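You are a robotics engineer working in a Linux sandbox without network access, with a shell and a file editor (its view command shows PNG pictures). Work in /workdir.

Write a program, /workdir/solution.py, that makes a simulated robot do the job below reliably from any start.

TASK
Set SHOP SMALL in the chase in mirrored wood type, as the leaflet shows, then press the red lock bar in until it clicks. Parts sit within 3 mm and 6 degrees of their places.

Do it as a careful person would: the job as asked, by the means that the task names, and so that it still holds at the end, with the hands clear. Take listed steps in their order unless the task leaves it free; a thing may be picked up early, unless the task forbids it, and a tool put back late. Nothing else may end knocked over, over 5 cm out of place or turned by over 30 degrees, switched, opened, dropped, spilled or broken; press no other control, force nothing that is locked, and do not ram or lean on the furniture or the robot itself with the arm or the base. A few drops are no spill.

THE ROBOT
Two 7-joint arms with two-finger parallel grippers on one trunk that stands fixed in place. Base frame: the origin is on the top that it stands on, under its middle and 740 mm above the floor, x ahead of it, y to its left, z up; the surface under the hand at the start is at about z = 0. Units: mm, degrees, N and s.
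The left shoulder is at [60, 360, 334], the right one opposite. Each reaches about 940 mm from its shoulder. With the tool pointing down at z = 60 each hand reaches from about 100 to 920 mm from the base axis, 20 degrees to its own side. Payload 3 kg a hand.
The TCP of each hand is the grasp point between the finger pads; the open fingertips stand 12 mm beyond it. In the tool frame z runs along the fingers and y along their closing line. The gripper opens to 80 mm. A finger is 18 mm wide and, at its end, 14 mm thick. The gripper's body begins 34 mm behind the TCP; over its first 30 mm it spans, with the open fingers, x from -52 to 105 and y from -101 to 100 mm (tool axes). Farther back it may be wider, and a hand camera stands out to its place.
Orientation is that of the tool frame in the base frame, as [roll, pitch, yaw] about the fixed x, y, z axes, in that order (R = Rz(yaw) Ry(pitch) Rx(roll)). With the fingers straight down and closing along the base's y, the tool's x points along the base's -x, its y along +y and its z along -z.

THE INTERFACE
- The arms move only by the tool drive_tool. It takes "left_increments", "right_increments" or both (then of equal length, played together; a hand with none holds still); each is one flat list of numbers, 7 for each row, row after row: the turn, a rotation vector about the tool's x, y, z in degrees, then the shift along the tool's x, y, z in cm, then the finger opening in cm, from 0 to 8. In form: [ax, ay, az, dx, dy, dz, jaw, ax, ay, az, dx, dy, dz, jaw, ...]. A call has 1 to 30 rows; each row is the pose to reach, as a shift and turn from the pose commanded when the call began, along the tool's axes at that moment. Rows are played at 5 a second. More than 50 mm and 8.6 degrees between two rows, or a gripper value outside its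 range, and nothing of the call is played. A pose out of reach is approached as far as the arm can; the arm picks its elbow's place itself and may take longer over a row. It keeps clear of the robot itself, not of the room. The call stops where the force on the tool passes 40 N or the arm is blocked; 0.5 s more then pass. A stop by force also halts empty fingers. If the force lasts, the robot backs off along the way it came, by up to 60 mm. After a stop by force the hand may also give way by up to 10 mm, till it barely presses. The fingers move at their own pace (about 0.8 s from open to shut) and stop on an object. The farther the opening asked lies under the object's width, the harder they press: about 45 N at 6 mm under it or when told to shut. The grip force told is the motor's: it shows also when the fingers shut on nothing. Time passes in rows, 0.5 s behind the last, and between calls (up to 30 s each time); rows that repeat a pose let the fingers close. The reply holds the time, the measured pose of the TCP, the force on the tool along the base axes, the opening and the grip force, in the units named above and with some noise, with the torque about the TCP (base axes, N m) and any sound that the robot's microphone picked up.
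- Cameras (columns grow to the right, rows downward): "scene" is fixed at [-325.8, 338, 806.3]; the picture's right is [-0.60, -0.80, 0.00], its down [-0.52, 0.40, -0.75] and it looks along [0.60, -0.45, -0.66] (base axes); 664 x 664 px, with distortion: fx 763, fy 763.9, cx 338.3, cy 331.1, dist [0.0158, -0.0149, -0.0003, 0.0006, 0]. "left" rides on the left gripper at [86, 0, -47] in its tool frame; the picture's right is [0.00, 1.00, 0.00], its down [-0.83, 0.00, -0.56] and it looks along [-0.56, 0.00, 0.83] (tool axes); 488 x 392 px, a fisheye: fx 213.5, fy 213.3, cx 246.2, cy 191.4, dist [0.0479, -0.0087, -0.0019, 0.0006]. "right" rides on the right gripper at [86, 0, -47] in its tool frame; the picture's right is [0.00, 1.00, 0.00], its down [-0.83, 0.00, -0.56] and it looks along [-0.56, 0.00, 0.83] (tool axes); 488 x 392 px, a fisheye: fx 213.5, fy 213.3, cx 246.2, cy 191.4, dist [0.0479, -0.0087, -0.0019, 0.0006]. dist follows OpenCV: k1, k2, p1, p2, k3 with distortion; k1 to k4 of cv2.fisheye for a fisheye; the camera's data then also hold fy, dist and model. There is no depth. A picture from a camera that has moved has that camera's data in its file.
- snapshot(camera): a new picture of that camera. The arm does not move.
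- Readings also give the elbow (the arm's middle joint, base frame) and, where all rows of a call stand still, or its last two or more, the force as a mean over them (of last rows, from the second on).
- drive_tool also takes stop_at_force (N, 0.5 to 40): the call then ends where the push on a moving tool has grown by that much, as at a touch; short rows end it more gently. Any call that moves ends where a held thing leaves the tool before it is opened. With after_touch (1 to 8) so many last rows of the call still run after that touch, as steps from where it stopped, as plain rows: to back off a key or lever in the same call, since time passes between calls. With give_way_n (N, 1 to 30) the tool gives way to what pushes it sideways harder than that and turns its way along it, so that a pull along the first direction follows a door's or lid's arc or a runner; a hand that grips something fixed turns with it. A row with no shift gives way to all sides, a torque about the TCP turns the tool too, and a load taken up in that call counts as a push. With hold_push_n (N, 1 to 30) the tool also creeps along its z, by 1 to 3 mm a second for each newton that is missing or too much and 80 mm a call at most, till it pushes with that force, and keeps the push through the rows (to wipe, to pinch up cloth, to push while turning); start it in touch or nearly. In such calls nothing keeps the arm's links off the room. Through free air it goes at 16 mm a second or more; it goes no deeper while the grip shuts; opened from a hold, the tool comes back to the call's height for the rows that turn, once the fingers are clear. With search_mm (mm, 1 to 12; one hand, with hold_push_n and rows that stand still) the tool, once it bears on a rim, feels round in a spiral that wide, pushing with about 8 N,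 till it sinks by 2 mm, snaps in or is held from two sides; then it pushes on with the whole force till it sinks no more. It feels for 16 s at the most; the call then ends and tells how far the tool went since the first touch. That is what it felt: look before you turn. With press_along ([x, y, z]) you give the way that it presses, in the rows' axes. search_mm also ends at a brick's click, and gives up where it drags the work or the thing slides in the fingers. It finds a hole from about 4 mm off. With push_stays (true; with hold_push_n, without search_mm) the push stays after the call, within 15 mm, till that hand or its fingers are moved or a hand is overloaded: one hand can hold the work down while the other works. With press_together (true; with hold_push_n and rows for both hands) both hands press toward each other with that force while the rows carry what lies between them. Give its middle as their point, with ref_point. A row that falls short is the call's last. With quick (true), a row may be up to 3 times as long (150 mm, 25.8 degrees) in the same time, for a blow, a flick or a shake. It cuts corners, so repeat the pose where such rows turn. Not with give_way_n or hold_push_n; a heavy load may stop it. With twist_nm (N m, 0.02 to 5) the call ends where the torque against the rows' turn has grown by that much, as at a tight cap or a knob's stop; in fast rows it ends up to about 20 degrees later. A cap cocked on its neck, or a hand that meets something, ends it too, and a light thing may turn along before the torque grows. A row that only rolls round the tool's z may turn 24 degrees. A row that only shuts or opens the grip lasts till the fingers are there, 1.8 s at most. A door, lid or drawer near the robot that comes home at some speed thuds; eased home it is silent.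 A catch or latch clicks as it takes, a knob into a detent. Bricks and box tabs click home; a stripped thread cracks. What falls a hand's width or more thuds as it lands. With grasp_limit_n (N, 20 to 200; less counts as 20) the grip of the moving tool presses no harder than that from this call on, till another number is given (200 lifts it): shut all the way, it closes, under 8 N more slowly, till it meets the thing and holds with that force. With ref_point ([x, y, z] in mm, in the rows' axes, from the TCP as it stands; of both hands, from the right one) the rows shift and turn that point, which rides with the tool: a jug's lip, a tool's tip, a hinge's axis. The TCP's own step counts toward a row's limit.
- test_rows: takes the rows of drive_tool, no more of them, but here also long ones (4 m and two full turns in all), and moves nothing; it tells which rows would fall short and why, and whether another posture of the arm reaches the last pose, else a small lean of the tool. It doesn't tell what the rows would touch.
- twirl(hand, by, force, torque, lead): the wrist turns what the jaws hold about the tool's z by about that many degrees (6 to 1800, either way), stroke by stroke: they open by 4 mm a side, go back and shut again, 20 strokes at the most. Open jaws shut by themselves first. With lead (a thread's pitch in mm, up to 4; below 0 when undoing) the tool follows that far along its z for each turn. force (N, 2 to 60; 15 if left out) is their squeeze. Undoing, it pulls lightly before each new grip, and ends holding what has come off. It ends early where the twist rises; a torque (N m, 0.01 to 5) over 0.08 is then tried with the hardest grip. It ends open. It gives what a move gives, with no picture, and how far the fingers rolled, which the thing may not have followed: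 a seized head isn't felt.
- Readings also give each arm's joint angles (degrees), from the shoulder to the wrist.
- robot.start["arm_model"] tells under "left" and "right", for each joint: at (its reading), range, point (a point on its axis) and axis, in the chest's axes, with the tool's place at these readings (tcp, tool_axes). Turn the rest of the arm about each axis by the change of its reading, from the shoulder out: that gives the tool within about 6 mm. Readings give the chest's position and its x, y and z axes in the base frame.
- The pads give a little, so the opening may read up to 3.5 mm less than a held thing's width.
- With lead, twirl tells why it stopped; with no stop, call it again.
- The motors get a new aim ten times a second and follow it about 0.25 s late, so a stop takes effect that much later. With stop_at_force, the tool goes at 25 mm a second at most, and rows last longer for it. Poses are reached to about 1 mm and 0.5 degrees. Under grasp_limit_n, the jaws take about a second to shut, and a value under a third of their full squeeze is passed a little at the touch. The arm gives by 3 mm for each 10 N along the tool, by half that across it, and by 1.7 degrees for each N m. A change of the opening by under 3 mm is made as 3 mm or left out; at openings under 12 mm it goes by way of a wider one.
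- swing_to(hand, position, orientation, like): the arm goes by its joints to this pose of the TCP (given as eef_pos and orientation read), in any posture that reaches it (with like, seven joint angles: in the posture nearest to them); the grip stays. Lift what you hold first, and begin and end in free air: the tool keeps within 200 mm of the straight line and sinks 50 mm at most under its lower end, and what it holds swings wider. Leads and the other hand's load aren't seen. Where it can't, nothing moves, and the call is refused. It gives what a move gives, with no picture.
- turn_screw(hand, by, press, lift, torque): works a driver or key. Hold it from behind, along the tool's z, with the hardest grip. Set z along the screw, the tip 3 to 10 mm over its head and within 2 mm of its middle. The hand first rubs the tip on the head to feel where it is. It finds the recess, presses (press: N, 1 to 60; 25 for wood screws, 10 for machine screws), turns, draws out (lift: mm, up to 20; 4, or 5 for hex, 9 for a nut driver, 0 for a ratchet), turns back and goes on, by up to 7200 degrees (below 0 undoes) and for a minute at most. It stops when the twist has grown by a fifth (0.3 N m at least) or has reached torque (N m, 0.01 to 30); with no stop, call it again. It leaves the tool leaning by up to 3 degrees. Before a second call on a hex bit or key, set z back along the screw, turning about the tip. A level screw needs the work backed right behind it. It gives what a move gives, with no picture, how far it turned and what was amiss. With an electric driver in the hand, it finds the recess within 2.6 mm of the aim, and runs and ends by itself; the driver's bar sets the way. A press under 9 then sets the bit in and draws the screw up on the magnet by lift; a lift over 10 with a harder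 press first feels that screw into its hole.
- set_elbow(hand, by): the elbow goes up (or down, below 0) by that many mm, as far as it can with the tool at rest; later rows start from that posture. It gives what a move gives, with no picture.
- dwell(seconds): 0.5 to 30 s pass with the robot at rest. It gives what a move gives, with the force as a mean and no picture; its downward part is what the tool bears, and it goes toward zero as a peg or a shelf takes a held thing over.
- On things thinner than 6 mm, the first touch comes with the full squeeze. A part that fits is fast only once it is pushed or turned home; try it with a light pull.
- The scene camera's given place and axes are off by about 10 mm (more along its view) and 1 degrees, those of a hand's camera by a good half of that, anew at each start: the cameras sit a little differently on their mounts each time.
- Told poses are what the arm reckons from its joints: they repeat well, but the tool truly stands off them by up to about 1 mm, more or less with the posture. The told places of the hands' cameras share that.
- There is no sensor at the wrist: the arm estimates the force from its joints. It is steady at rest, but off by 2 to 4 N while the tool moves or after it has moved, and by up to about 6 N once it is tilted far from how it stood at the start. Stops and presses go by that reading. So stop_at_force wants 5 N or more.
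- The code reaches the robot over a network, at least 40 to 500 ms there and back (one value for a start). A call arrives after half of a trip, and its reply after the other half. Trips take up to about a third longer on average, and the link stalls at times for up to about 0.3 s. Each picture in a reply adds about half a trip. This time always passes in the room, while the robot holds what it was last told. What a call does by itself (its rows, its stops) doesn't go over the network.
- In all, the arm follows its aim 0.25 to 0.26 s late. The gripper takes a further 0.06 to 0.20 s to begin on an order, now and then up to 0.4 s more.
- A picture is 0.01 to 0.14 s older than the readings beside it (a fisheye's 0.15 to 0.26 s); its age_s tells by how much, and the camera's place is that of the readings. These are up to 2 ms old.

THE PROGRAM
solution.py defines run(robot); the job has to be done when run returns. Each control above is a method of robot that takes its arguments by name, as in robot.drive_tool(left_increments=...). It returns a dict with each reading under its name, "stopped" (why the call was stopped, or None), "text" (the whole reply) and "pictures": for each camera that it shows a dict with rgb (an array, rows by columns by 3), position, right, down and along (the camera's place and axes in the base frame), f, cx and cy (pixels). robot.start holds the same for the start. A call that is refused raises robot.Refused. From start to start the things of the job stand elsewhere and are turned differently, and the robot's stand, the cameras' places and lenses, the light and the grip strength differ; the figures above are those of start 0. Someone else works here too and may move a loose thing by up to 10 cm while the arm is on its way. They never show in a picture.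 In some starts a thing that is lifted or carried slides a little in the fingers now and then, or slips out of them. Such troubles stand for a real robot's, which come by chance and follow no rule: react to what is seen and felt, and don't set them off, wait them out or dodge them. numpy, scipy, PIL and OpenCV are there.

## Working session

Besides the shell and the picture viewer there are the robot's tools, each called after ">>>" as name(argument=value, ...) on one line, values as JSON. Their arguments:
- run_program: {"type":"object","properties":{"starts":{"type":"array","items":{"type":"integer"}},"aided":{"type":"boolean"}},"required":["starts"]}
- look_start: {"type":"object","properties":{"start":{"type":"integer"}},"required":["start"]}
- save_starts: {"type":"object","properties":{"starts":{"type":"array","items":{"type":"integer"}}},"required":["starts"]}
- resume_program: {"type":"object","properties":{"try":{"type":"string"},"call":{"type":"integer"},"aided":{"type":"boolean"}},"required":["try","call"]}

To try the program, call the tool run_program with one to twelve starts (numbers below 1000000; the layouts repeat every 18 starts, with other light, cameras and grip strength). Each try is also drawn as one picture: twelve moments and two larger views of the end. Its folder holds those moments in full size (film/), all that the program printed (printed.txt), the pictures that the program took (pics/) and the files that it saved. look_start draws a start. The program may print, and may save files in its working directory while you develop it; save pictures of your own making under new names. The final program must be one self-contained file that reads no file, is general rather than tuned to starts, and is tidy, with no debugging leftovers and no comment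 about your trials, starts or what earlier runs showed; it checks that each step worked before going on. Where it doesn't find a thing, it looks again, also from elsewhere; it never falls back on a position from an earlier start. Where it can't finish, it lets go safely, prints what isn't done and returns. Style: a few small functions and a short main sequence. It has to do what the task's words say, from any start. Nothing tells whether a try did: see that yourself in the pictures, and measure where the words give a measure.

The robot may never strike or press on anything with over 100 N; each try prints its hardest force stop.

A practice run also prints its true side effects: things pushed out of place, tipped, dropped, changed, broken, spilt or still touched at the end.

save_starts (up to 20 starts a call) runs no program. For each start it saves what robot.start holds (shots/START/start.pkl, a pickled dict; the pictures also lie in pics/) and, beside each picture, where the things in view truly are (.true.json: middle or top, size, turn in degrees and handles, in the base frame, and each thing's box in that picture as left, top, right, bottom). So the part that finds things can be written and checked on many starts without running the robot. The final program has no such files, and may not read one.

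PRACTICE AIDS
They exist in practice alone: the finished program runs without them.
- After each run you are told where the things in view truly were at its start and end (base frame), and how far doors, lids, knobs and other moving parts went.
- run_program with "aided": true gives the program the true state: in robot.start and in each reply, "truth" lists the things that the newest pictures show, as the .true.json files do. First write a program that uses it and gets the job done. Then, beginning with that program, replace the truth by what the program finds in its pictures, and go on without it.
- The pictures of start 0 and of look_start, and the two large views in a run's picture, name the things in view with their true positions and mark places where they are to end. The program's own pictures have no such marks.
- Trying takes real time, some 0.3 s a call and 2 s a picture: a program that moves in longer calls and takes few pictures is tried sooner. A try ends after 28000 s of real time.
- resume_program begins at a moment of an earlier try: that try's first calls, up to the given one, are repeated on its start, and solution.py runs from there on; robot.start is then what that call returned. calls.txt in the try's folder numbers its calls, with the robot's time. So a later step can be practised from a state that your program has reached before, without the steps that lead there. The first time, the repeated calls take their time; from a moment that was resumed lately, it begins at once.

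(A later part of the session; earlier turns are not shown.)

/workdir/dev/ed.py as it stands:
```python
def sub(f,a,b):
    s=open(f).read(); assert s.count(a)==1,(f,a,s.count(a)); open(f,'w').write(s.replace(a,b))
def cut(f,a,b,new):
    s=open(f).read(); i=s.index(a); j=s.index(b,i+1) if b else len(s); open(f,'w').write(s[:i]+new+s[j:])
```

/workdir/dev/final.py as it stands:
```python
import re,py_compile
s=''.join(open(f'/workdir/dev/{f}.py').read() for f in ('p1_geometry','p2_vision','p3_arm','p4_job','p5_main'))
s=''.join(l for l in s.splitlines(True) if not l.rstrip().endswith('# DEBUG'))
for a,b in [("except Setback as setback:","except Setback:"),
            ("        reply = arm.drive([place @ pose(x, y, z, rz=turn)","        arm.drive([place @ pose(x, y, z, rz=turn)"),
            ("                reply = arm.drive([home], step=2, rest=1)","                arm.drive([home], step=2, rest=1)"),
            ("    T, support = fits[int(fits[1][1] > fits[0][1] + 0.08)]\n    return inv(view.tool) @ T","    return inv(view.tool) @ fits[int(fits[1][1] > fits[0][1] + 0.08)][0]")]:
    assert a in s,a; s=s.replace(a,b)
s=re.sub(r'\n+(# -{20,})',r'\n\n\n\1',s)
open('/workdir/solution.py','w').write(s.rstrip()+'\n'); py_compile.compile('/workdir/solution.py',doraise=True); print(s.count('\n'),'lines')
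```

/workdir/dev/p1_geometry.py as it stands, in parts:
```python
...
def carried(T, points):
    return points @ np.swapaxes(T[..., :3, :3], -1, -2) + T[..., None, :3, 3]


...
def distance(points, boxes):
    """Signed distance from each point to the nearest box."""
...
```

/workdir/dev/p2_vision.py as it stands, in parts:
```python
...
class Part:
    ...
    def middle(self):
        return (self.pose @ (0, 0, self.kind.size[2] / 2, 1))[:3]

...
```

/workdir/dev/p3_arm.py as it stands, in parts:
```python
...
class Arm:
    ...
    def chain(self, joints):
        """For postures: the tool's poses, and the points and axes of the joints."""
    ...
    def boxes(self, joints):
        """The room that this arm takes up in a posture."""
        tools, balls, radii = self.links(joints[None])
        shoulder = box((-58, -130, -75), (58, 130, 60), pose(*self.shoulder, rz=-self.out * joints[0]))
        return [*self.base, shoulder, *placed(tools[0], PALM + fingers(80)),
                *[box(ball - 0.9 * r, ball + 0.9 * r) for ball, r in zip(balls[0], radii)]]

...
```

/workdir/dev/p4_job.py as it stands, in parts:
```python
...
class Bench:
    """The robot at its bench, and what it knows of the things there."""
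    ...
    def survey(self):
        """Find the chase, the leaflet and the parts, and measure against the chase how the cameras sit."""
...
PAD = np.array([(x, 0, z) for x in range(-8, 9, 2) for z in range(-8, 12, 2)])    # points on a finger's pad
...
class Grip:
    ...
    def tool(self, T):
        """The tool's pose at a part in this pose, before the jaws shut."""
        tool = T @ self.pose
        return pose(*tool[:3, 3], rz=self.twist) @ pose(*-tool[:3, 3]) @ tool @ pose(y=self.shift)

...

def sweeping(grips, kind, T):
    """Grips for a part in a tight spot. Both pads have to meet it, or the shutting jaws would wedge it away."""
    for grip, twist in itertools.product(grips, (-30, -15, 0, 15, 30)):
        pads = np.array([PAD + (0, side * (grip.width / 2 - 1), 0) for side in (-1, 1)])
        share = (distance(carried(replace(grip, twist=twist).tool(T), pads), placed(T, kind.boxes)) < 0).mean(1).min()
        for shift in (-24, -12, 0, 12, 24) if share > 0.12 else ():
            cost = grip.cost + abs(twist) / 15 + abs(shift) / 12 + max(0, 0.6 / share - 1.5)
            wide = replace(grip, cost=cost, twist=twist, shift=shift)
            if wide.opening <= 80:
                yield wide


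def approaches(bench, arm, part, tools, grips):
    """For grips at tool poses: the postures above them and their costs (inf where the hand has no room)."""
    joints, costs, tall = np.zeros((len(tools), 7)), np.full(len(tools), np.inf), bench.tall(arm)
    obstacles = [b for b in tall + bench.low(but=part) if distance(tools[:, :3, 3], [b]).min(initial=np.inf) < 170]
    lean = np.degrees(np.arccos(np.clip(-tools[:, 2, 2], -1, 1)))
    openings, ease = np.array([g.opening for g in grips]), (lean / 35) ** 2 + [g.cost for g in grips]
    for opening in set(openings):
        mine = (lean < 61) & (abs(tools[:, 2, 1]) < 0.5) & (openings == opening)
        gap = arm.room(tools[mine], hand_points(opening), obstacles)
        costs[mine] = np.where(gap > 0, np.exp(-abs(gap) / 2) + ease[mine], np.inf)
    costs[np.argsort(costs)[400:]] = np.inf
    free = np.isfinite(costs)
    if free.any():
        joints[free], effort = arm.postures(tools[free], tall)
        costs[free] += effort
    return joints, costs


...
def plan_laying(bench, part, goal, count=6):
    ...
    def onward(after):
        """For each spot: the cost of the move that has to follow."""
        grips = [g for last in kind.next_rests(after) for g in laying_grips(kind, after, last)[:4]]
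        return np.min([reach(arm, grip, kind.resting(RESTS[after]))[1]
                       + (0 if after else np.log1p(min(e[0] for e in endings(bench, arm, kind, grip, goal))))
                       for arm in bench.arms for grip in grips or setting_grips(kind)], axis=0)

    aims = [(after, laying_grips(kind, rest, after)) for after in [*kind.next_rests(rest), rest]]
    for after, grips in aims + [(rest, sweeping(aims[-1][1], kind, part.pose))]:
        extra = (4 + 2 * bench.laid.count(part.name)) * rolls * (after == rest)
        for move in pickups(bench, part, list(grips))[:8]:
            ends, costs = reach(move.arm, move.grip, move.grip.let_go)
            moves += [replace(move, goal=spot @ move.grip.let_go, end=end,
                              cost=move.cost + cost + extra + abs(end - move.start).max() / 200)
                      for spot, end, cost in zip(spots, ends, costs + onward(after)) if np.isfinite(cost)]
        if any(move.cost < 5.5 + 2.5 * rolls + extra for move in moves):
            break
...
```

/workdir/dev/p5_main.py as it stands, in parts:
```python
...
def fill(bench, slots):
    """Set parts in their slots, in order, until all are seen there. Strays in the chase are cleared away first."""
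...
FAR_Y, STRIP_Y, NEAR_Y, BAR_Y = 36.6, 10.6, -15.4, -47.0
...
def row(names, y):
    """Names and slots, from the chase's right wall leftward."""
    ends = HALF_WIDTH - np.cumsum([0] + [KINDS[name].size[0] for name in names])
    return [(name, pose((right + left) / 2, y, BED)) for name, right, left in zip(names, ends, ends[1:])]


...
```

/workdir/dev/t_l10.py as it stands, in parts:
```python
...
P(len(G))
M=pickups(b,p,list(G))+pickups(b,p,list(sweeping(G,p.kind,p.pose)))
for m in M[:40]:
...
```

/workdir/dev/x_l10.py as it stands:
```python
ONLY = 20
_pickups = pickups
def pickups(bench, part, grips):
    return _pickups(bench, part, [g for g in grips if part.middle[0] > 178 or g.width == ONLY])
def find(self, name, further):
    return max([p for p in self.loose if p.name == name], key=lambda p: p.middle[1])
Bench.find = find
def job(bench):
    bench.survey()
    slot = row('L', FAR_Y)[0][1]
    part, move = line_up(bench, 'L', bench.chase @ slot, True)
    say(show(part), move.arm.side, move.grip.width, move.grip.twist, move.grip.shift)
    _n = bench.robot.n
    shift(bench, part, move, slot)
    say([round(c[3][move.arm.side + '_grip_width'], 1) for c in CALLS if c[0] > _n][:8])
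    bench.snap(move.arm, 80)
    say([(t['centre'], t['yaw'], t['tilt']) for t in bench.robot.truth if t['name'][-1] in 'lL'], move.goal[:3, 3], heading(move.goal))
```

>>> run_program(starts=[100,46,64,28,10,82], aided=true)

```text
start 100: the program ran to its end; ended at 104 s after 50 calls; force stops 0; side effects: none; picture: runs/042_start100/film.png
truly, at the start (base frame, mm): type letter s middle [350.0, 199.0, 12.0], turned -142.0 degrees; type letter h middle [458.0, 127.0, 12.0], turned 35.0 degrees; type letter o middle [226.0, 234.0, 12.0], turned 71.0 degrees; type letter p middle [507.0, -114.0, 12.0], turned -172.0 degrees; type letter s middle [250.0, -78.0, 12.0], turned 66.0 degrees; type letter m middle [461.0, 380.0, 12.0], turned 101.0 degrees; type letter a middle [185.0, -41.0, 12.0], turned 155.0 degrees; type letter l middle [172.0, 399.0, 12.0], turned 158.0 degrees; type letter l middle [176.0, 301.0, 12.0], turned 60.0 degrees; spacing block middle [408.0, -164.0, 9.0], turned 94.0 degrees; spacing strip middle [390.0, -275.0, 9.0], turned 138.0 degrees; lock bar middle [278.0, 24.0, 11.0], turned 90.0 degrees; type setting leaflet middle [645.0, -1.0, 133.0], turned -90.0 degrees
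truly, at the end (base frame, mm): type letter s middle [350.0, 199.0, 12.0], turned -142.0 degrees; type letter h middle [458.0, 127.0, 12.0], turned 35.0 degrees; type letter o middle [226.0, 234.0, 12.0], turned 71.0 degrees; type letter p middle [507.0, -114.0, 12.0], turned -172.0 degrees; type letter s middle [250.0, -78.0, 12.0], turned 66.0 degrees; type letter m middle [461.0, 380.0, 12.0], turned 101.0 degrees; type letter a middle [185.0, -41.0, 12.0], turned 155.0 degrees; type letter l middle [172.0, 399.0, 12.0], turned 158.0 degrees; type letter l middle [176.0, 301.0, 12.0], turned 60.0 degrees; spacing block middle [408.0, -164.0, 9.0], turned 94.0 degrees; spacing strip middle [390.0, -275.0, 9.0], turned 138.0 degrees; lock bar middle [278.0, 24.0, 11.0], turned 90.0 degrees
L(171.4,399.0,11.5 y157.6 r151 s1.00) left 20 -15 -12

start 46: the program ran to its end; ended at 81 s after 44 calls; force stops 0; side effects: none; picture: runs/042_start46/film.png
truly, at the start (base frame, mm): type letter s middle [350.0, 199.0, 12.0], turned -142.0 degrees; type letter h middle [458.0, 127.0, 12.0], turned 35.0 degrees; type letter o middle [226.0, 234.0, 12.0], turned 71.0 degrees; type letter p middle [507.0, -114.0, 12.0], turned -172.0 degrees; type letter s middle [250.0, -78.0, 12.0], turned 66.0 degrees; type letter m middle [461.0, 380.0, 12.0], turned 101.0 degrees; type letter a middle [185.0, -41.0, 12.0], turned 155.0 degrees; type letter l middle [172.0, 399.0, 12.0], turned 158.0 degrees; type letter l middle [176.0, 301.0, 12.0], turned 60.0 degrees; spacing block middle [408.0, -164.0, 9.0], turned 94.0 degrees; spacing strip middle [390.0, -275.0, 9.0], turned 138.0 degrees; lock bar middle [278.0, 24.0, 11.0], turned 90.0 degrees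; type setting leaflet middle [645.0, -1.0, 133.0], turned -90.0 degrees
truly, at the end (base frame, mm): type letter s middle [350.0, 199.0, 12.0], turned -142.0 degrees; type letter h middle [458.0, 127.0, 12.0], turned 35.0 degrees; type letter o middle [226.0, 234.0, 12.0], turned 71.0 degrees; type letter p middle [507.0, -114.0, 12.0], turned -172.0 degrees; type letter s middle [250.0, -78.0, 12.0], turned 66.0 degrees; type letter m middle [461.0, 380.0, 12.0], turned 101.0 degrees; type letter a middle [185.0, -41.0, 12.0], turned 155.0 degrees; type letter l middle [172.0, 399.0, 12.0], turned 158.0 degrees; type letter l middle [176.0, 301.0, 12.0], turned 60.0 degrees; spacing block middle [408.0, -164.0, 9.0], turned 94.0 degrees; spacing strip middle [390.0, -275.0, 9.0], turned 138.0 degrees; lock bar middle [278.0, 24.0, 11.0], turned 90.0 degrees; type setting leaflet middle [645.0, -1.0, 133.0], turned -90.0 degrees

start 64: the program ran to its end; ended at 107 s after 51 calls; force stops 0; side effects: none; picture: runs/042_start64/film.png
truly, at the start (base frame, mm): type letter s middle [350.0, 199.0, 12.0], turned -142.0 degrees; type letter h middle [458.0, 127.0, 12.0], turned 35.0 degrees; type letter o middle [226.0, 234.0, 12.0], turned 71.0 degrees; type letter p middle [507.0, -114.0, 12.0], turned -172.0 degrees; type letter s middle [250.0, -78.0, 12.0], turned 66.0 degrees; type letter m middle [461.0, 380.0, 12.0], turned 101.0 degrees; type letter a middle [185.0, -41.0, 12.0], turned 155.0 degrees; type letter l middle [172.0, 399.0, 12.0], turned 158.0 degrees; type letter l middle [176.0, 301.0, 12.0], turned 60.0 degrees; spacing block middle [408.0, -164.0, 9.0], turned 94.0 degrees; spacing strip middle [390.0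, -275.0, 9.0], turned 138.0 degrees; lock bar middle [278.0, 24.0, 11.0], turned 90.0 degrees; type setting leaflet middle [645.0, -1.0, 133.0], turned -90.0 degrees
truly, at the end (base frame, mm): type letter s middle [350.0, 199.0, 12.0], turned -142.0 degrees; type letter h middle [458.0, 127.0, 12.0], turned 35.0 degrees; type letter o middle [226.0, 234.0, 12.0], turned 71.0 degrees; type letter p middle [507.0, -114.0, 12.0], turned -172.0 degrees; type letter s middle [250.0, -78.0, 12.0], turned 66.0 degrees; type letter m middle [461.0, 380.0, 12.0], turned 101.0 degrees; type letter a middle [185.0, -41.0, 12.0], turned 155.0 degrees; type letter l middle [172.0, 399.0, 12.0], turned 158.0 degrees; type letter l middle [176.0, 301.0, 12.0], turned 60.0 degrees; spacing block middle [408.0, -164.0, 9.0], turned 94.0 degrees; spacing strip middle [390.0, -275.0, 9.0], turned 138.0 degrees; lock bar middle [278.0, 24.0, 11.0], turned 90.0 degrees
L(171.6,399.6,11.5 y157.4 r133 s1.00) left 20 -15 -12

start 28: the program ran to its end; ended at 106 s after 51 calls; force stops 0; side effects: none; picture: runs/042_start28/film.png
truly, at the start (base frame, mm): type letter s middle [350.0, 199.0, 12.0], turned -142.0 degrees; type letter h middle [458.0, 127.0, 12.0], turned 35.0 degrees; type letter o middle [226.0, 234.0, 12.0], turned 71.0 degrees; type letter p middle [507.0, -114.0, 12.0], turned -172.0 degrees; type letter s middle [250.0, -78.0, 12.0], turned 66.0 degrees; type letter m middle [461.0, 380.0, 12.0], turned 101.0 degrees; type letter a middle [185.0, -41.0, 12.0], turned 155.0 degrees; type letter l middle [172.0, 399.0, 12.0], turned 158.0 degrees; type letter l middle [176.0, 301.0, 12.0], turned 60.0 degrees; spacing block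 middle [408.0, -164.0, 9.0], turned 94.0 degrees; spacing strip middle [390.0, -275.0, 9.0], turned 138.0 degrees; lock bar middle [278.0, 24.0, 11.0], turned 90.0 degrees; type setting leaflet middle [645.0, -1.0, 133.0], turned -90.0 degrees
truly, at the end (base frame, mm): type letter s middle [350.0, 199.0, 12.0], turned -142.0 degrees; type letter h middle [458.0, 127.0, 12.0], turned 35.0 degrees; type letter o middle [226.0, 234.0, 12.0], turned 71.0 degrees; type letter p middle [507.0, -114.0, 12.0], turned -172.0 degrees; type letter s middle [250.0, -78.0, 12.0], turned 66.0 degrees; type letter m middle [461.0, 380.0, 12.0], turned 101.0 degrees; type letter a middle [185.0, -41.0, 12.0], turned 155.0 degrees; type letter l middle [172.0, 399.0, 12.0], turned 158.0 degrees; type letter l middle [176.0, 301.0, 12.0], turned 60.0 degrees; spacing block middle [408.0, -164.0, 9.0], turned 94.0 degrees; spacing strip middle [390.0, -275.0, 9.0], turned 138.0 degrees; lock bar middle [278.0, 24.0, 11.0], turned 90.0 degrees
L(171.8,399.1,11.5 y157.6 r158 s0.97) left 20 -15 -12

start 10: the program ran to its end; ended at 104 s after 51 calls; force stops 0; side effects: none; picture: runs/042_start10/film.png
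truly, at the start (base frame, mm): type letter s middle [350.0, 199.0, 12.0], turned -142.0 degrees; type letter h middle [458.0, 127.0, 12.0], turned 35.0 degrees; type letter o middle [226.0, 234.0, 12.0], turned 71.0 degrees; type letter p middle [507.0, -114.0, 12.0], turned -172.0 degrees; type letter s middle [250.0, -78.0, 12.0], turned 66.0 degrees; type letter m middle [461.0, 380.0, 12.0], turned 101.0 degrees; type letter a middle [185.0, -41.0, 12.0], turned 155.0 degrees; spacing block middle [408.0, -164.0, 9.0], turned 94.0 degrees; spacing strip middle [390.0, -275.0, 9.0], turned 138.0 degrees; lock bar middle [278.0, 24.0, 11.0], turned 90.0 degrees; type setting leaflet middle [645.0, -1.0, 133.0], turned -90.0 degrees
truly, at the end (base frame, mm): type letter s middle [350.0, 199.0, 12.0], turned -142.0 degrees; type letter h middle [458.0, 127.0, 12.0], turned 35.0 degrees; type letter o middle [226.0, 234.0, 12.0], turned 71.0 degrees; type letter p middle [507.0, -114.0, 12.0], turned -172.0 degrees; type letter s middle [250.0, -78.0, 12.0], turned 66.0 degrees; type letter m middle [461.0, 380.0, 12.0], turned 101.0 degrees; type letter a middle [185.0, -41.0, 12.0], turned 155.0 degrees; type letter l middle [172.0, 399.0, 12.0], turned 158.0 degrees; type letter l middle [176.0, 301.0, 12.0], turned 60.0 degrees; spacing block middle [408.0, -164.0, 9.0], turned 94.0 degrees; spacing strip middle [390.0, -275.0, 9.0], turned 138.0 degrees; lock bar middle [278.0, 24.0, 11.0], turned 90.0 degrees
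L(172.2,398.6,11.5 y157.7 r153 s0.97) left 20 -15 -12

start 82: the program ran to its end; ended at 110 s after 50 calls; force stops 0; side effects: none; picture: runs/042_start82/film.png
truly, at the start (base frame, mm): type letter s middle [350.0, 199.0, 12.0], turned -142.0 degrees; type letter h middle [458.0, 127.0, 12.0], turned 35.0 degrees; type letter o middle [226.0, 234.0, 12.0], turned 71.0 degrees; type letter p middle [507.0, -114.0, 12.0], turned -172.0 degrees; type letter s middle [250.0, -78.0, 12.0], turned 66.0 degrees; type letter m middle [461.0, 380.0, 12.0], turned 101.0 degrees; type letter a middle [185.0, -41.0, 12.0], turned 155.0 degrees; type letter l middle [172.0, 399.0, 12.0], turned 158.0 degrees; type letter l middle [176.0, 301.0, 12.0], turned 60.0 degrees; spacing block middle [408.0, -164.0, 9.0], turned 94.0 degrees; spacing strip middle [390.0, -275.0, 9.0], turned 138.0 degrees; lock bar middle [278.0, 24.0, 11.0], turned 90.0 degrees; type setting leaflet middle [645.0, -1.0, 133.0], turned -90.0 degrees
truly, at the end (base frame, mm): type letter s middle [350.0, 199.0, 12.0], turned -142.0 degrees; type letter h middle [458.0, 127.0, 12.0], turned 35.0 degrees; type letter o middle [226.0, 234.0, 12.0], turned 71.0 degrees; type letter p middle [507.0, -114.0, 12.0], turned -172.0 degrees; type letter s middle [250.0, -78.0, 12.0], turned 66.0 degrees; type letter m middle [461.0, 380.0, 12.0], turned 101.0 degrees; type letter a middle [185.0, -41.0, 12.0], turned 155.0 degrees; type letter l middle [172.0, 399.0, 12.0], turned 158.0 degrees; type letter l middle [176.0, 301.0, 12.0], turned 60.0 degrees; spacing block middle [408.0, -164.0, 9.0], turned 94.0 degrees; spacing strip middle [390.0, -275.0, 9.0],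 turned 138.0 degrees; lock bar middle [278.0, 24.0, 11.0], turned 90.0 degrees
L(171.3,399.3,11.5 y157.6 r146 s1.00) left 20 -15 -12
```

```bash
cd /workdir/runs; for s in 100 46 64; do echo == $s; ls 042_start$s; cat 042_start$s/printed.txt; tail -12 042_start$s/dbg.txt | cut -c1-250; tail -4 042_start$s/calls.txt; done
```

```text
== 100
calls.txt
dbg.txt
film
film.png
pics
printed.txt
solution.py
L(171.4,399.0,11.5 y157.6 r151 s1.00) left 20 -15 -12
Not done: %d format: a real number is required, not function. In the chase: nothing.
47 97.6 s swing_to
48 98.6 s drive_tool
49 98.7 s snapshot
50 104.3 s drive_tool
== 46
calls.txt
dbg.txt
film
film.png
pics
printed.txt
solution.py
Not done: max() iterable argument is empty. In the chase: nothing.
41 75.8 s swing_to
42 79.6 s swing_to
43 80.7 s drive_tool
44 80.8 s snapshot
== 64
calls.txt
dbg.txt
film
film.png
pics
printed.txt
solution.py
L(171.6,399.6,11.5 y157.4 r133 s1.00) left 20 -15 -12
Not done: %d format: a real number is required, not function. In the chase: nothing.
48 100.2 s swing_to
49 101.2 s drive_tool
50 101.4 s snapshot
51 107.0 s drive_tool
```

```bash
cd /workdir/dev; python - <<'E'
from ed import *
cut('x_l10.py','def find(','def job(','''def find(self, name, further):
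    for _ in itertools.chain([None], further):
        parts = [p for p in self.loose if p.name == name and p.middle[1] > 370]
        if parts: return parts[0]
Bench.find = find
''')
E
./mk.sh p1_geometry.py p2_vision.py p3_arm.py p4_job.py p5_main.py dbg.py x_job.py x_l10.py
```

```text
built
```

>>> run_program(starts=[100,46,64,28], aided=true)

```text
start 100: the program ran to its end; ended at 127 s after 64 calls; force stops 0; side effects: none; picture: runs/043_start100/film.png
truly, at the start (base frame, mm): type letter s middle [350.0, 199.0, 12.0], turned -142.0 degrees; type letter h middle [458.0, 127.0, 12.0], turned 35.0 degrees; type letter o middle [226.0, 234.0, 12.0], turned 71.0 degrees; type letter p middle [507.0, -114.0, 12.0], turned -172.0 degrees; type letter s middle [250.0, -78.0, 12.0], turned 66.0 degrees; type letter m middle [461.0, 380.0, 12.0], turned 101.0 degrees; type letter a middle [185.0, -41.0, 12.0], turned 155.0 degrees; type letter l middle [172.0, 399.0, 12.0], turned 158.0 degrees; type letter l middle [176.0, 301.0, 12.0], turned 60.0 degrees; spacing block middle [408.0, -164.0, 9.0], turned 94.0 degrees; spacing strip middle [390.0, -275.0, 9.0], turned 138.0 degrees; lock bar middle [278.0, 24.0, 11.0], turned 90.0 degrees; type setting leaflet middle [645.0, -1.0, 133.0], turned -90.0 degrees
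truly, at the end (base frame, mm): type letter s middle [350.0, 199.0, 12.0], turned -142.0 degrees; type letter h middle [458.0, 127.0, 12.0], turned 35.0 degrees; type letter o middle [226.0, 234.0, 12.0], turned 71.0 degrees; type letter p middle [507.0, -114.0, 12.0], turned -172.0 degrees; type letter s middle [250.0, -78.0, 12.0], turned 66.0 degrees; type letter m middle [461.0, 380.0, 12.0], turned 101.0 degrees; type letter a middle [185.0, -41.0, 12.0], turned 155.0 degrees; type letter l middle [411.0, 300.0, 12.0], turned 45.0 degrees; type letter l middle [176.0, 301.0, 12.0], turned 60.0 degrees; spacing block middle [408.0, -164.0, 9.0], turned 94.0 degrees; spacing strip middle [390.0, -275.0, 9.0], turned 138.0 degrees; lock bar middle [278.0, 24.0, 11.0], turned 90.0 degrees; type setting leaflet middle [645.0, -1.0, 133.0], turned -90.0 degrees
L(171.5,398.9,11.5 y157.4 r150 s1.00) left 20 -15 -12
[64.0, 64.0, 19.2, 19.2, 19.2, 19.2, 19.2, 19.2]
[([411.0, 300.0, 12.0], 45.0, 0), ([176.0, 301.0, 12.0], 60.0, 0)] [410.3 300.2   0. ] 45.00000000000001
DONE
cpu 25 searches 0

start 46: the program ran to its end; ended at 187 s after 91 calls; force stops 0; side effects: none; picture: runs/043_start46/film.png
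truly, at the start (base frame, mm): type letter s middle [350.0, 199.0, 12.0], turned -142.0 degrees; type letter h middle [458.0, 127.0, 12.0], turned 35.0 degrees; type letter o middle [226.0, 234.0, 12.0], turned 71.0 degrees; type letter p middle [507.0, -114.0, 12.0], turned -172.0 degrees; type letter s middle [250.0, -78.0, 12.0], turned 66.0 degrees; type letter m middle [461.0, 380.0, 12.0], turned 101.0 degrees; type letter a middle [185.0, -41.0, 12.0], turned 155.0 degrees; type letter l middle [172.0, 399.0, 12.0], turned 158.0 degrees; type letter l middle [176.0, 301.0, 12.0], turned 60.0 degrees; spacing block middle [408.0, -164.0, 9.0], turned 94.0 degrees; spacing strip middle [390.0, -275.0, 9.0], turned 138.0 degrees; lock bar middle [278.0, 24.0, 11.0], turned 90.0 degrees; type setting leaflet middle [645.0, -1.0, 133.0], turned -90.0 degrees
truly, at the end (base frame, mm): type letter s middle [350.0, 199.0, 12.0], turned -142.0 degrees; type letter h middle [458.0, 127.0, 12.0], turned 35.0 degrees; type letter o middle [226.0, 234.0, 12.0], turned 71.0 degrees; type letter p middle [507.0, -114.0, 12.0], turned -172.0 degrees; type letter s middle [250.0, -78.0, 12.0], turned 66.0 degrees; type letter m middle [461.0, 380.0, 12.0], turned 101.0 degrees; type letter a middle [185.0, -41.0, 12.0], turned 155.0 degrees; type letter l middle [409.0, 300.0, 12.0], turned 45.0 degrees; type letter l middle [176.0, 301.0, 12.0], turned 60.0 degrees; spacing block middle [408.0, -164.0, 9.0], turned 94.0 degrees; spacing strip middle [390.0, -275.0, 9.0], turned 138.0 degrees; lock bar middle [278.0, 24.0, 11.0], turned 90.0 degrees; type setting leaflet middle [645.0, -1.0, 133.0], turned -90.0 degrees
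L(171.4,398.7,11.5 y158.2 r151 s1.00) left 20 -15 -12
[63.8, 63.8, 19.4, 19.4, 19.4, 19.4, 19.4, 19.4]
[([409.0, 300.0, 12.0], 45.0, 0), ([176.0, 301.0, 12.0], 60.0, 0)] [409.4 300.4   0. ] 45.00000000000001
DONE
cpu 30 searches 0

start 64: the program ran to its end; ended at 134 s after 64 calls; force stops 0; side effects: none; picture: runs/043_start64/film.png
truly, at the start (base frame, mm): type letter s middle [350.0, 199.0, 12.0], turned -142.0 degrees; type letter h middle [458.0, 127.0, 12.0], turned 35.0 degrees; type letter o middle [226.0, 234.0, 12.0], turned 71.0 degrees; type letter p middle [507.0, -114.0, 12.0], turned -172.0 degrees; type letter s middle [250.0, -78.0, 12.0], turned 66.0 degrees; type letter m middle [461.0, 380.0, 12.0], turned 101.0 degrees; type letter a middle [185.0, -41.0, 12.0], turned 155.0 degrees; type letter l middle [172.0, 399.0, 12.0], turned 158.0 degrees; type letter l middle [176.0, 301.0, 12.0], turned 60.0 degrees; spacing block middle [408.0, -164.0, 9.0], turned 94.0 degrees; spacing strip middle [390.0, -275.0, 9.0], turned 138.0 degrees; lock bar middle [278.0, 24.0, 11.0], turned 90.0 degrees; type setting leaflet middle [645.0, -1.0, 133.0], turned -90.0 degrees
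truly, at the end (base frame, mm): type letter s middle [350.0, 199.0, 12.0], turned -142.0 degrees; type letter h middle [458.0, 127.0, 12.0], turned 35.0 degrees; type letter o middle [226.0, 234.0, 12.0], turned 71.0 degrees; type letter p middle [507.0, -114.0, 12.0], turned -172.0 degrees; type letter s middle [250.0, -78.0, 12.0], turned 66.0 degrees; type letter m middle [461.0, 380.0, 12.0], turned 101.0 degrees; type letter a middle [185.0, -41.0, 12.0], turned 155.0 degrees; type letter l middle [200.0, 151.0, 12.0], turned 90.0 degrees; type letter l middle [176.0, 301.0, 12.0], turned 60.0 degrees; spacing block middle [408.0, -164.0, 9.0], turned 94.0 degrees; spacing strip middle [390.0, -275.0, 9.0], turned 138.0 degrees; lock bar middle [278.0, 24.0, 11.0], turned 90.0 degrees; type setting leaflet middle [645.0, -1.0, 133.0], turned -90.0 degrees
L(171.7,399.5,11.5 y157.9 r170 s0.91) left 20 -15 -12
[64.0, 64.0, 19.4, 19.4, 19.4, 19.4, 19.4, 19.4]
[([200.0, 151.0, 12.0], 90.0, 0), ([176.0, 301.0, 12.0], 60.0, 0)] [199.9 150.7   0. ] 89.99999999999999
DONE
cpu 24 searches 0

start 28: the program ran to its end; ended at 126 s after 65 calls; force stops 0; side effects: none; picture: runs/043_start28/film.png
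truly, at the start (base frame, mm): type letter s middle [350.0, 199.0, 12.0], turned -142.0 degrees; type letter h middle [458.0, 127.0, 12.0], turned 35.0 degrees; type letter o middle [226.0, 234.0, 12.0], turned 71.0 degrees; type letter p middle [507.0, -114.0, 12.0], turned -172.0 degrees; type letter s middle [250.0, -78.0, 12.0], turned 66.0 degrees; type letter m middle [461.0, 380.0, 12.0], turned 101.0 degrees; type letter a middle [185.0, -41.0, 12.0], turned 155.0 degrees; type letter l middle [172.0, 399.0, 12.0], turned 158.0 degrees; type letter l middle [176.0, 301.0, 12.0], turned 60.0 degrees; spacing block middle [408.0, -164.0, 9.0], turned 94.0 degrees; spacing strip middle [390.0, -275.0, 9.0], turned 138.0 degrees; lock bar middle [278.0, 24.0, 11.0], turned 90.0 degrees; type setting leaflet middle [645.0, -1.0, 133.0], turned -90.0 degrees
truly, at the end (base frame, mm): type letter s middle [350.0, 199.0, 12.0], turned -142.0 degrees; type letter h middle [458.0, 127.0, 12.0], turned 35.0 degrees; type letter o middle [226.0, 234.0, 12.0], turned 71.0 degrees; type letter p middle [507.0, -114.0, 12.0], turned -172.0 degrees; type letter s middle [250.0, -78.0, 12.0], turned 66.0 degrees; type letter m middle [461.0, 380.0, 12.0], turned 101.0 degrees; type letter a middle [185.0, -41.0, 12.0], turned 155.0 degrees; type letter l middle [201.0, 150.0, 12.0], turned 90.0 degrees; type letter l middle [176.0, 301.0, 12.0], turned 60.0 degrees; spacing block middle [408.0, -164.0, 9.0], turned 94.0 degrees; spacing strip middle [390.0, -275.0, 9.0], turned 138.0 degrees; lock bar middle [278.0, 24.0, 11.0], turned 90.0 degrees; type setting leaflet middle [645.0, -1.0, 133.0], turned -90.0 degrees
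L(171.8,399.1,11.5 y157.7 r182 s0.91) left 20 -15 -12
[64.0, 64.0, 19.5, 19.5, 19.5, 19.5, 19.5, 19.5]
[([201.0, 150.0, 12.0], 90.0, 0), ([176.0, 301.0, 12.0], 60.0, 0)] [200.2 150.2   0. ] 89.99999999999999
DONE
cpu 24 searches 0
```

```bash
cd /workdir/dev; sed -i 's/^ONLY = 20/ONLY = 42/' x_l10.py; ./mk.sh p1_geometry.py p2_vision.py p3_arm.py p4_job.py p5_main.py dbg.py x_job.py x_l10.py
```

```text
built
```

>>> run_program(starts=[100,46,64], aided=true)

```text
start 100: the program ran to its end; ended at 571 s after 241 calls; force stops 0; side effects: none; picture: runs/044_start100/film.png
truly, at the start (base frame, mm): type letter s middle [350.0, 199.0, 12.0], turned -142.0 degrees; type letter h middle [458.0, 127.0, 12.0], turned 35.0 degrees; type letter o middle [226.0, 234.0, 12.0], turned 71.0 degrees; type letter p middle [507.0, -114.0, 12.0], turned -172.0 degrees; type letter s middle [250.0, -78.0, 12.0], turned 66.0 degrees; type letter m middle [461.0, 380.0, 12.0], turned 101.0 degrees; type letter a middle [185.0, -41.0, 12.0], turned 155.0 degrees; type letter l middle [172.0, 399.0, 12.0], turned 158.0 degrees; type letter l middle [176.0, 301.0, 12.0], turned 60.0 degrees; spacing block middle [408.0, -164.0, 9.0], turned 94.0 degrees; spacing strip middle [390.0, -275.0, 9.0], turned 138.0 degrees; lock bar middle [278.0, 24.0, 11.0], turned 90.0 degrees; type setting leaflet middle [645.0, -1.0, 133.0], turned -90.0 degrees
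truly, at the end (base frame, mm): type letter s middle [350.0, 199.0, 12.0], turned -142.0 degrees; type letter h middle [458.0, 127.0, 12.0], turned 35.0 degrees; type letter o middle [226.0, 234.0, 12.0], turned 71.0 degrees; type letter p middle [507.0, -114.0, 12.0], turned -172.0 degrees; type letter s middle [250.0, -78.0, 12.0], turned 66.0 degrees; type letter m middle [461.0, 380.0, 12.0], turned 101.0 degrees; type letter a middle [185.0, -41.0, 12.0], turned 155.0 degrees; type letter l middle [172.0, 399.0, 12.0], turned 158.0 degrees; type letter l middle [176.0, 301.0, 12.0], turned 60.0 degrees; spacing block middle [408.0, -164.0, 9.0], turned 94.0 degrees; spacing strip middle [390.0, -275.0, 9.0], turned 138.0 degrees; lock bar middle [278.0, 24.0, 11.0], turned 90.0 degrees
FAILED Setback('there is no way to grip the L')
cpu 131 searches 18

start 46: the program ran to its end; ended at 665 s after 278 calls; force stops 0; side effects: none; picture: runs/044_start46/film.png
truly, at the start (base frame, mm): type letter s middle [350.0, 199.0, 12.0], turned -142.0 degrees; type letter h middle [458.0, 127.0, 12.0], turned 35.0 degrees; type letter o middle [226.0, 234.0, 12.0], turned 71.0 degrees; type letter p middle [507.0, -114.0, 12.0], turned -172.0 degrees; type letter s middle [250.0, -78.0, 12.0], turned 66.0 degrees; type letter m middle [461.0, 380.0, 12.0], turned 101.0 degrees; type letter a middle [185.0, -41.0, 12.0], turned 155.0 degrees; type letter l middle [172.0, 399.0, 12.0], turned 158.0 degrees; type letter l middle [176.0, 301.0, 12.0], turned 60.0 degrees; spacing block middle [408.0, -164.0, 9.0], turned 94.0 degrees; spacing strip middle [390.0, -275.0, 9.0], turned 138.0 degrees; lock bar middle [278.0, 24.0, 11.0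], turned 90.0 degrees; type setting leaflet middle [645.0, -1.0, 133.0], turned -90.0 degrees
truly, at the end (base frame, mm): type letter s middle [350.0, 199.0, 12.0], turned -142.0 degrees; type letter h middle [458.0, 127.0, 12.0], turned 35.0 degrees; type letter o middle [226.0, 234.0, 12.0], turned 71.0 degrees; type letter p middle [507.0, -114.0, 12.0], turned -172.0 degrees; type letter s middle [250.0, -78.0, 12.0], turned 66.0 degrees; type letter m middle [461.0, 380.0, 12.0], turned 101.0 degrees; type letter a middle [185.0, -41.0, 12.0], turned 155.0 degrees; type letter l middle [172.0, 399.0, 12.0], turned 158.0 degrees; type letter l middle [176.0, 301.0, 12.0], turned 60.0 degrees; spacing block middle [408.0, -164.0, 9.0], turned 94.0 degrees; spacing strip middle [390.0, -275.0, 9.0], turned 138.0 degrees; lock bar middle [278.0, 24.0, 11.0], turned 90.0 degrees
FAILED Setback('there is no way to grip the L')
cpu 139 searches 18

start 64: the program ran to its end; ended at 521 s after 220 calls; force stops 0; side effects: none; picture: runs/044_start64/film.png
truly, at the start (base frame, mm): type letter s middle [350.0, 199.0, 12.0], turned -142.0 degrees; type letter h middle [458.0, 127.0, 12.0], turned 35.0 degrees; type letter o middle [226.0, 234.0, 12.0], turned 71.0 degrees; type letter p middle [507.0, -114.0, 12.0], turned -172.0 degrees; type letter s middle [250.0, -78.0, 12.0], turned 66.0 degrees; type letter m middle [461.0, 380.0, 12.0], turned 101.0 degrees; type letter a middle [185.0, -41.0, 12.0], turned 155.0 degrees; type letter l middle [172.0, 399.0, 12.0], turned 158.0 degrees; type letter l middle [176.0, 301.0, 12.0], turned 60.0 degrees; spacing block middle [408.0, -164.0, 9.0], turned 94.0 degrees; spacing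 strip middle [390.0, -275.0, 9.0], turned 138.0 degrees; lock bar middle [278.0, 24.0, 11.0], turned 90.0 degrees; type setting leaflet middle [645.0, -1.0, 133.0], turned -90.0 degrees
truly, at the end (base frame, mm): type letter s middle [350.0, 199.0, 12.0], turned -142.0 degrees; type letter h middle [458.0, 127.0, 12.0], turned 35.0 degrees; type letter o middle [226.0, 234.0, 12.0], turned 71.0 degrees; type letter p middle [507.0, -114.0, 12.0], turned -172.0 degrees; type letter s middle [250.0, -78.0, 12.0], turned 66.0 degrees; type letter m middle [461.0, 380.0, 12.0], turned 101.0 degrees; type letter a middle [185.0, -41.0, 12.0], turned 155.0 degrees; type letter l middle [172.0, 399.0, 12.0], turned 158.0 degrees; type letter l middle [176.0, 301.0, 12.0], turned 60.0 degrees; spacing block middle [408.0, -164.0, 9.0], turned 94.0 degrees; spacing strip middle [390.0, -275.0, 9.0], turned 138.0 degrees; lock bar middle [278.0, 24.0, 11.0], turned 90.0 degrees
FAILED Setback('there is no way to grip the L')
cpu 122 searches 18
```

```bash
cd /workdir/dev; python - <<'E'
from ed import *
f='p4_job.py'
cut(f,"def sweeping(grips, kind, T):","def approaches(",'''def sweeping(grips, part):
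    """Grips for a part in a tight spot. One is a last resort if a pad barely meets the part, as that wedges it away."""
    for grip, twist in itertools.product(grips, (-30, -15, 0, 15, 30)):
        pads = np.array([PAD + (0, side * (grip.width / 2 - 1), 0) for side in (-1, 1)])
        share = (distance(carried(replace(grip, twist=twist).tool(part.pose), pads), part.boxes()) < 0).mean(1).min()
        cost = grip.cost + abs(twist) / 15 + max(0, 1 / (share + 0.03) - 2.5)
        shifted = [replace(grip, cost=cost + abs(y) / 12, twist=twist, shift=y) for y in (-24, -12, 0, 12, 24)]
        yield from (grip for grip in shifted if grip.opening <= 80)


''')
sub(f,"sweeping(aims[-1][1], kind, part.pose))]","sweeping(aims[-1][1], part))]")
E
sed -i 's/sweeping(G,p.kind,p.pose)/sweeping(G,p)/' t_l10.py; python t_l10.py | grep -v gap; python final.py; cat /tmp/mock.out | cut -c1-260
```

```text
[172.  399.   11.5] 158.0
496
left 9.4 w 20 tw -15 -12 [186.9 405.   22.5] lean 53 from 53 camup True [22.2 32.2]
right 9.7 w 42 tw 0 12 [189.7 404.8  22.5] lean 53 from -22 camup True [11.1 11.1]
left 10.2 w 42 tw 0 12 [189.7 404.8  22.5] lean 53 from -22 camup True [11.1 11.1]
left 11.0 w 20 tw -30 -12 [184.7 402.8  22.5] lean 53 from 38 camup True [18.9 31.1]
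left 13.3 w 20 tw 0 -12 [192.8 418.5  21.4] lean 45 from 68 camup True [13.3 13.3]
left 14.0 w 20 tw 0 -24 [204.  414.   21.4] lean 45 from 68 camup True [13.3 13.3]
left 39.7 w 42 tw 30 0 [185.2 393.7  22.5] lean 53 from 8 camup True [34.4  0. ]
left 42.3 w 20 tw -15 -12 [191.3 415.8  21.4] lean 45 from 53 camup True [ 0.  22.2]
0 0 0 left 12.8 w 20 tw -15 -12 [186.9 405.   22.5] lean 53 6s
-0.7 0.1 -0.4 left 12.8 w 20 tw -15 -12 [186.3 405.   22.5] lean 53 6s
-0.2 0.7 -0.5 left 12.7 w 20 tw -15 -12 [186.8 405.6  22.5] lean 53 6s
-1.5 0 0 left 13.0 w 20 tw -15 -12 [185.4 405.   22.5] lean 53 5s
-2 -1 -2 left 13.0 w 20 tw -15 -12 [185.1 403.5  22.5] lean 53 5s
1 1 2 right 10.6 w 42 tw 0 0 [186.4 395.1  22.5] lean 53 6s
-3 0 1 left 13.2 w 20 tw -15 -12 [183.8 405.3  22.5] lean 53 5s
1524 lines
0 12 Sl-1 Hl-1 Ol-1 Pl-1 blr2 stl*0>0:0 stl-2 Sr-1 Ml*0>0:0 Ml-2 Al-2 Lr-2 Lr-1 bar*3>3:5 bar*3>0:4 bar-1 | 61 swings 3532 deg 84s
1 12 Sr-2 Hr-2 Or-2 Pr-1 bll*0>0:1 bll-2 str3 Sl*0>0:2 Sl-2 Ml*0>0:-0 Ml-2 Ar-2 Lr-2 Lr-1 bal*3>0:4 bar-2 | 50 swings 3602 deg 102s
2 12 Sr-2 Hl4 Or*0>0:1 Or-2 Pr-1 blr-2 stl*0>0:1 stl-1 Sl-2 Ml-1 Ar-1 Lr-2 Lr-2 bal*3>3:5 bar*3>0:4 bar-2 | 51 swings 3556 deg 37s
3 12 Sl*0>0:-0 Sl-2 Hl-1 Or-2 Pl-1 blr-2 stl-2 Sr-1 Mr-2 Al-2 Lr-2 Lr-2 bal*3>3:5 bal*3>0:3 bar-2 | 57 swings 3780 deg 44s
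4 12 Sr*0>0:3(15,0) Sr-2 Hr-2 Or-1 Pr*0>0:-0 Pr-2 blr4 stl-1 Sr-1 Mr-2 Al5 Lr-2 Lr-1 bar*3>0:5 bar-2 | 45 swings 3271 deg 71s
5 12 Sr-1 Hl5 Or-2 Pl-1 bll-1 stl-2 Sl3 Ml-2 Ar-2 Lr-2 Lr-2 bar*3>0:4 bal-2 | 42 swings 3500 deg 47s
6 12 Sr*0>0:-0 Sr-2 Hr-2 Or-2 Pr-1 bll-2 stl-1 Sr*0>0:2 Sr-1 Mr-1 Al*0>0:0 Al-2 Lr*0>0:6(15,0) Lr-2 Ll-0 bal*3>3:6 bal*3>0:3 bar-2 | 58 swings 3884 deg 70s
7 12 Sr-2 Hl3 Ol*0>0:-1 Ol-2 Pr-0 blr-2 str-2 Sr-1 Ml-1 Ar*0>0:1 Ar-2 Lr-2 Ll-2 bal*3>3:4 bal*3>0:4 ^130 ^130 bar-2 | 49 swings 3415 deg 52s
8 12 Sl-2 Hr-2 Or*0>0:2 Or-2 Pl*0>0:0 Pl-1 bll*0>0:0 bll-1 str*0>0:4 str-1 Sl-0 Mr*0>0:1 Ml-2 Al*0>0:-1 Al-2 Ll*0>0:2 Ll-2 Ll*0>0:-0 Ll-2 bal*3>3:5 bal*3>0:4 bar-1 | 67 swings 4942 deg 87s
9 12 Sr*0>0:-0 Sr-2 Hr-2 Or*0>0:3 Or-2 Pr-1 bll-2 stl*0>0:2(0,-12) str-2 Sr*0>0:-0 Sr-1 Ml*0>0:1 Ml-2 Al5 Lr-2 Lr-1 bal*3>0:5 bar-2 | 57 swings 3783 deg 98s
10 12 Sl-2 Hl-2 Or*0>0:-1 Or-2 Pr-1 blr-2 stl-2 Sr-2 Ml-2 Al-2 Lr*0>0:2 Lr-2 Lr*0>0:8 Lr-2 bar*3>3:5 bar*3>0:4 bal-2 | 52 swings 3446 deg 53s
11 12 Sl*0>0:-0 Sl*0>0:1 Sl-2 Hr*0>0:9 ^349 ^349 ^349 Hl-2 Ol*0>0:-0 Ol-2 Pr*0>0:0 Pl-2 bll-1 str*0>0:5 str6 Sl-2 Ml*0>0:3(-15,0) Ml-1 Al*0>0:1 Al-2 Ll*0>0:1 Ll-2 Lr*0>0:4(15,0) Ll-1 bar*3>3:6 bar*3>3:6 bar*3>0:6 bar6 | 97 swings 6235 deg 435s
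12 12 Sl-1 Hr-2 Or-2 Pl-1 bll*0>0:2 bll-2 str-2 Sr*0>0:0 Sr-2 Ml-1 Ar-2 Lr-1 Lr*0>0:3 Lr-2 bal*3>0:4 ^130 ^130 bar-2 | 48 swings 3502 deg 66s
13 12 Sl-2 Hr-2 Or*0>0:-0 Or-2 Pr-2 bll-2 stl-1 Sl-2 Ml-1 Al*0>0:0 Al-2 Lr-1 Ll-1 bal*3>3:6 bar*3>0:4 bar-1 | 53 swings 3409 deg 40s
14 12 Sr-2 Hr-2 Ol4 Pl-1 bll-1 str*0>0:3 str-2 Sr*0>0:1 Sr-1 Mr-1 Al-2 Lr*0>0:1 Lr-2 Lr-1 bal*3>3:5 bal*3>0:4 bar-2 | 55 swings 3973 deg 52s
15 12 Sr*0>0:-0 Sr-1 Hr-1 Or-1 Pl-1 blr3 str1 Sr*0>0:6(-15,-12) Sl-1 Ml-2 Al*0>0:2 Al-1 Ll-1 Ll*0>0:0 Ll-1 bar*3>0:4 bal-2 | 61 swings 4152 deg 58s
16 12 Sr-2 Hl-1 Ol2 Pl-2 bll-2 stl-2 Sl4 Ml-1 Al-1 Lr-2 Lr*0>0:2 Lr-2 bal*3>3:4 bal*3>0:4 bal-2 | 48 swings 3650 deg 68s
17 12 Sr-2 Hr*0>0:1 Hr-2 Or*0>0:2 Or-2 Pl-2 bll-1 stl-1 Sl-2 Ml*0>0:1 Ml-2 Al-1 Ll-2 Lr-1 bal*3>3:6 bal*3>0:4 ^130 ^130 bar-2 | 52 swings 3744 deg 67s

real	15m37.702s
user	25m20.358s
sys	0m3.973s
```

```bash
cd /workdir/dev; export OMP_NUM_THREADS=1 OPENBLAS_NUM_THREADS=1; (timeout 570 python t_mock.py 11 > /tmp/m1 2>&1 &  timeout 570 python t_mock.py 4 6 9 10 15 > /tmp/m2 2>&1; wait); cat /tmp/m1 /tmp/m2 | cut -c1-300
```

```text
slow route 12 [-45. -35.   0. 125.   0.  90. -45.] [137.3 -65.    0.  165.    0.   80.   -7.8] [  6.8 -65.    0.  165.    0.   80.    5.2] [  6.8  19.7   2.9 138.    5.8  59.6   5.2]
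slow route 13 [-45. -35.   0. 125.   0.  90. -45.] [137.3 -65.    0.  165.    0.   80.   -7.8] [  6.8 -65.    0.  165.    0.   80.    5.2] [  6.8  19.7   2.9 138.    5.8  59.6   5.2]
slow route 12 [-45. -35.   0. 125.   0.  90. -45.] [136.9 -65.    0.  165.    0.   80.   -7.4] [  6.9 -65.    0.  165.    0.   80.    5.2] [  6.9  19.9   2.9 138.4   5.9  58.9   5.2]
slow route 12 [-45. -35.   0. 125.   0.  90. -45.] [137.6 -65.    0.  165.    0.   80.   -8.2] [  6.8 -65.    0.  165.    0.   80.    5.3] [  6.8  19.4   2.9 137.6   5.8  60.2   5.3]
11 12 Sl*0>0:-0 Sl*0>0:1 Sl-2 Hr*0>0:9 ^349 ^349 ^349 Hl-2 Ol*0>0:-0 Ol-2 Pr*0>0:-0 Pl-2 bll-1 str*0>0:5 str6 Sl-2 Ml*0>0:3(-15,0) Ml-1 Al*0>0:1 Al-2 Ll*0>0:1 Ll-2 Lr*0>0:4 Ll-1 bar*3>3:6 bar*3>3:6 bar*3>3:8 bar*3>0:6 bar6 | 99 swings 6408 deg 528s
4 12 Sr*0>0:3(0,12) Sr-2 Hr-2 Or-1 Pr*0>0:-0 Pr-2 blr4 stl-1 Sr-1 Mr-2 Al5 Lr-2 Lr-1 bar*3>0:5 bal-2 | 46 swings 3407 deg 93s
6 12 Sr*0>0:-1 Sr-2 Hr-2 Or-2 Pr-1 bll-2 stl-1 Sr*0>0:2 Sr-1 Mr-1 Al*0>0:0 Al-2 Ll*0>0:7 Lr-2 Ll-0 bal*3>3:6 bal*3>0:3 bar-2 | 55 swings 3656 deg 82s
9 12 Sr*0>0:-0 Sr-2 Hr-2 Or*0>0:3 Or-2 Pr-1 bll-2 stl*0>0:2(0,-12) str-2 Sr*0>0:-0 Sr-1 Ml*0>0:1 Ml-2 Al5 Lr-2 Lr-1 bal*3>0:5 ^130 ^130 bar-2 | 57 swings 3759 deg 111s
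10 12 Sl-2 Hl-2 Or*0>0:-1 Or-2 Pr-1 blr-2 stl-2 Sr-2 Ml-2 Al-2 Lr*0>0:2 Lr-2 Lr*0>0:11(0,12) Lr-2 bar*3>3:5 bar*3>0:4 ^130 ^130 bal-2 | 53 swings 3485 deg 59s
15 12 Sr*0>0:-1 Sl-2 Hl-2 Or-1 Pl-1 blr3 str1 Sr*0>0:5 Sl-2 Ml-2 Al*0>0:2 Al-2 Ll-1 Ll*0>0:0 Ll-1 bar*3>0:4 bal-2 | 65 swings 4552 deg 73s
```

```bash
cd /workdir/dev; cat > x_l10.py <<'E'
def job(bench):
    bench.survey()
    fill(bench, row('LL', FAR_Y))
E
./mk.sh p1_geometry.py p2_vision.py p3_arm.py p4_job.py p5_main.py dbg.py x_job.py x_l10.py
```

```text
built
```

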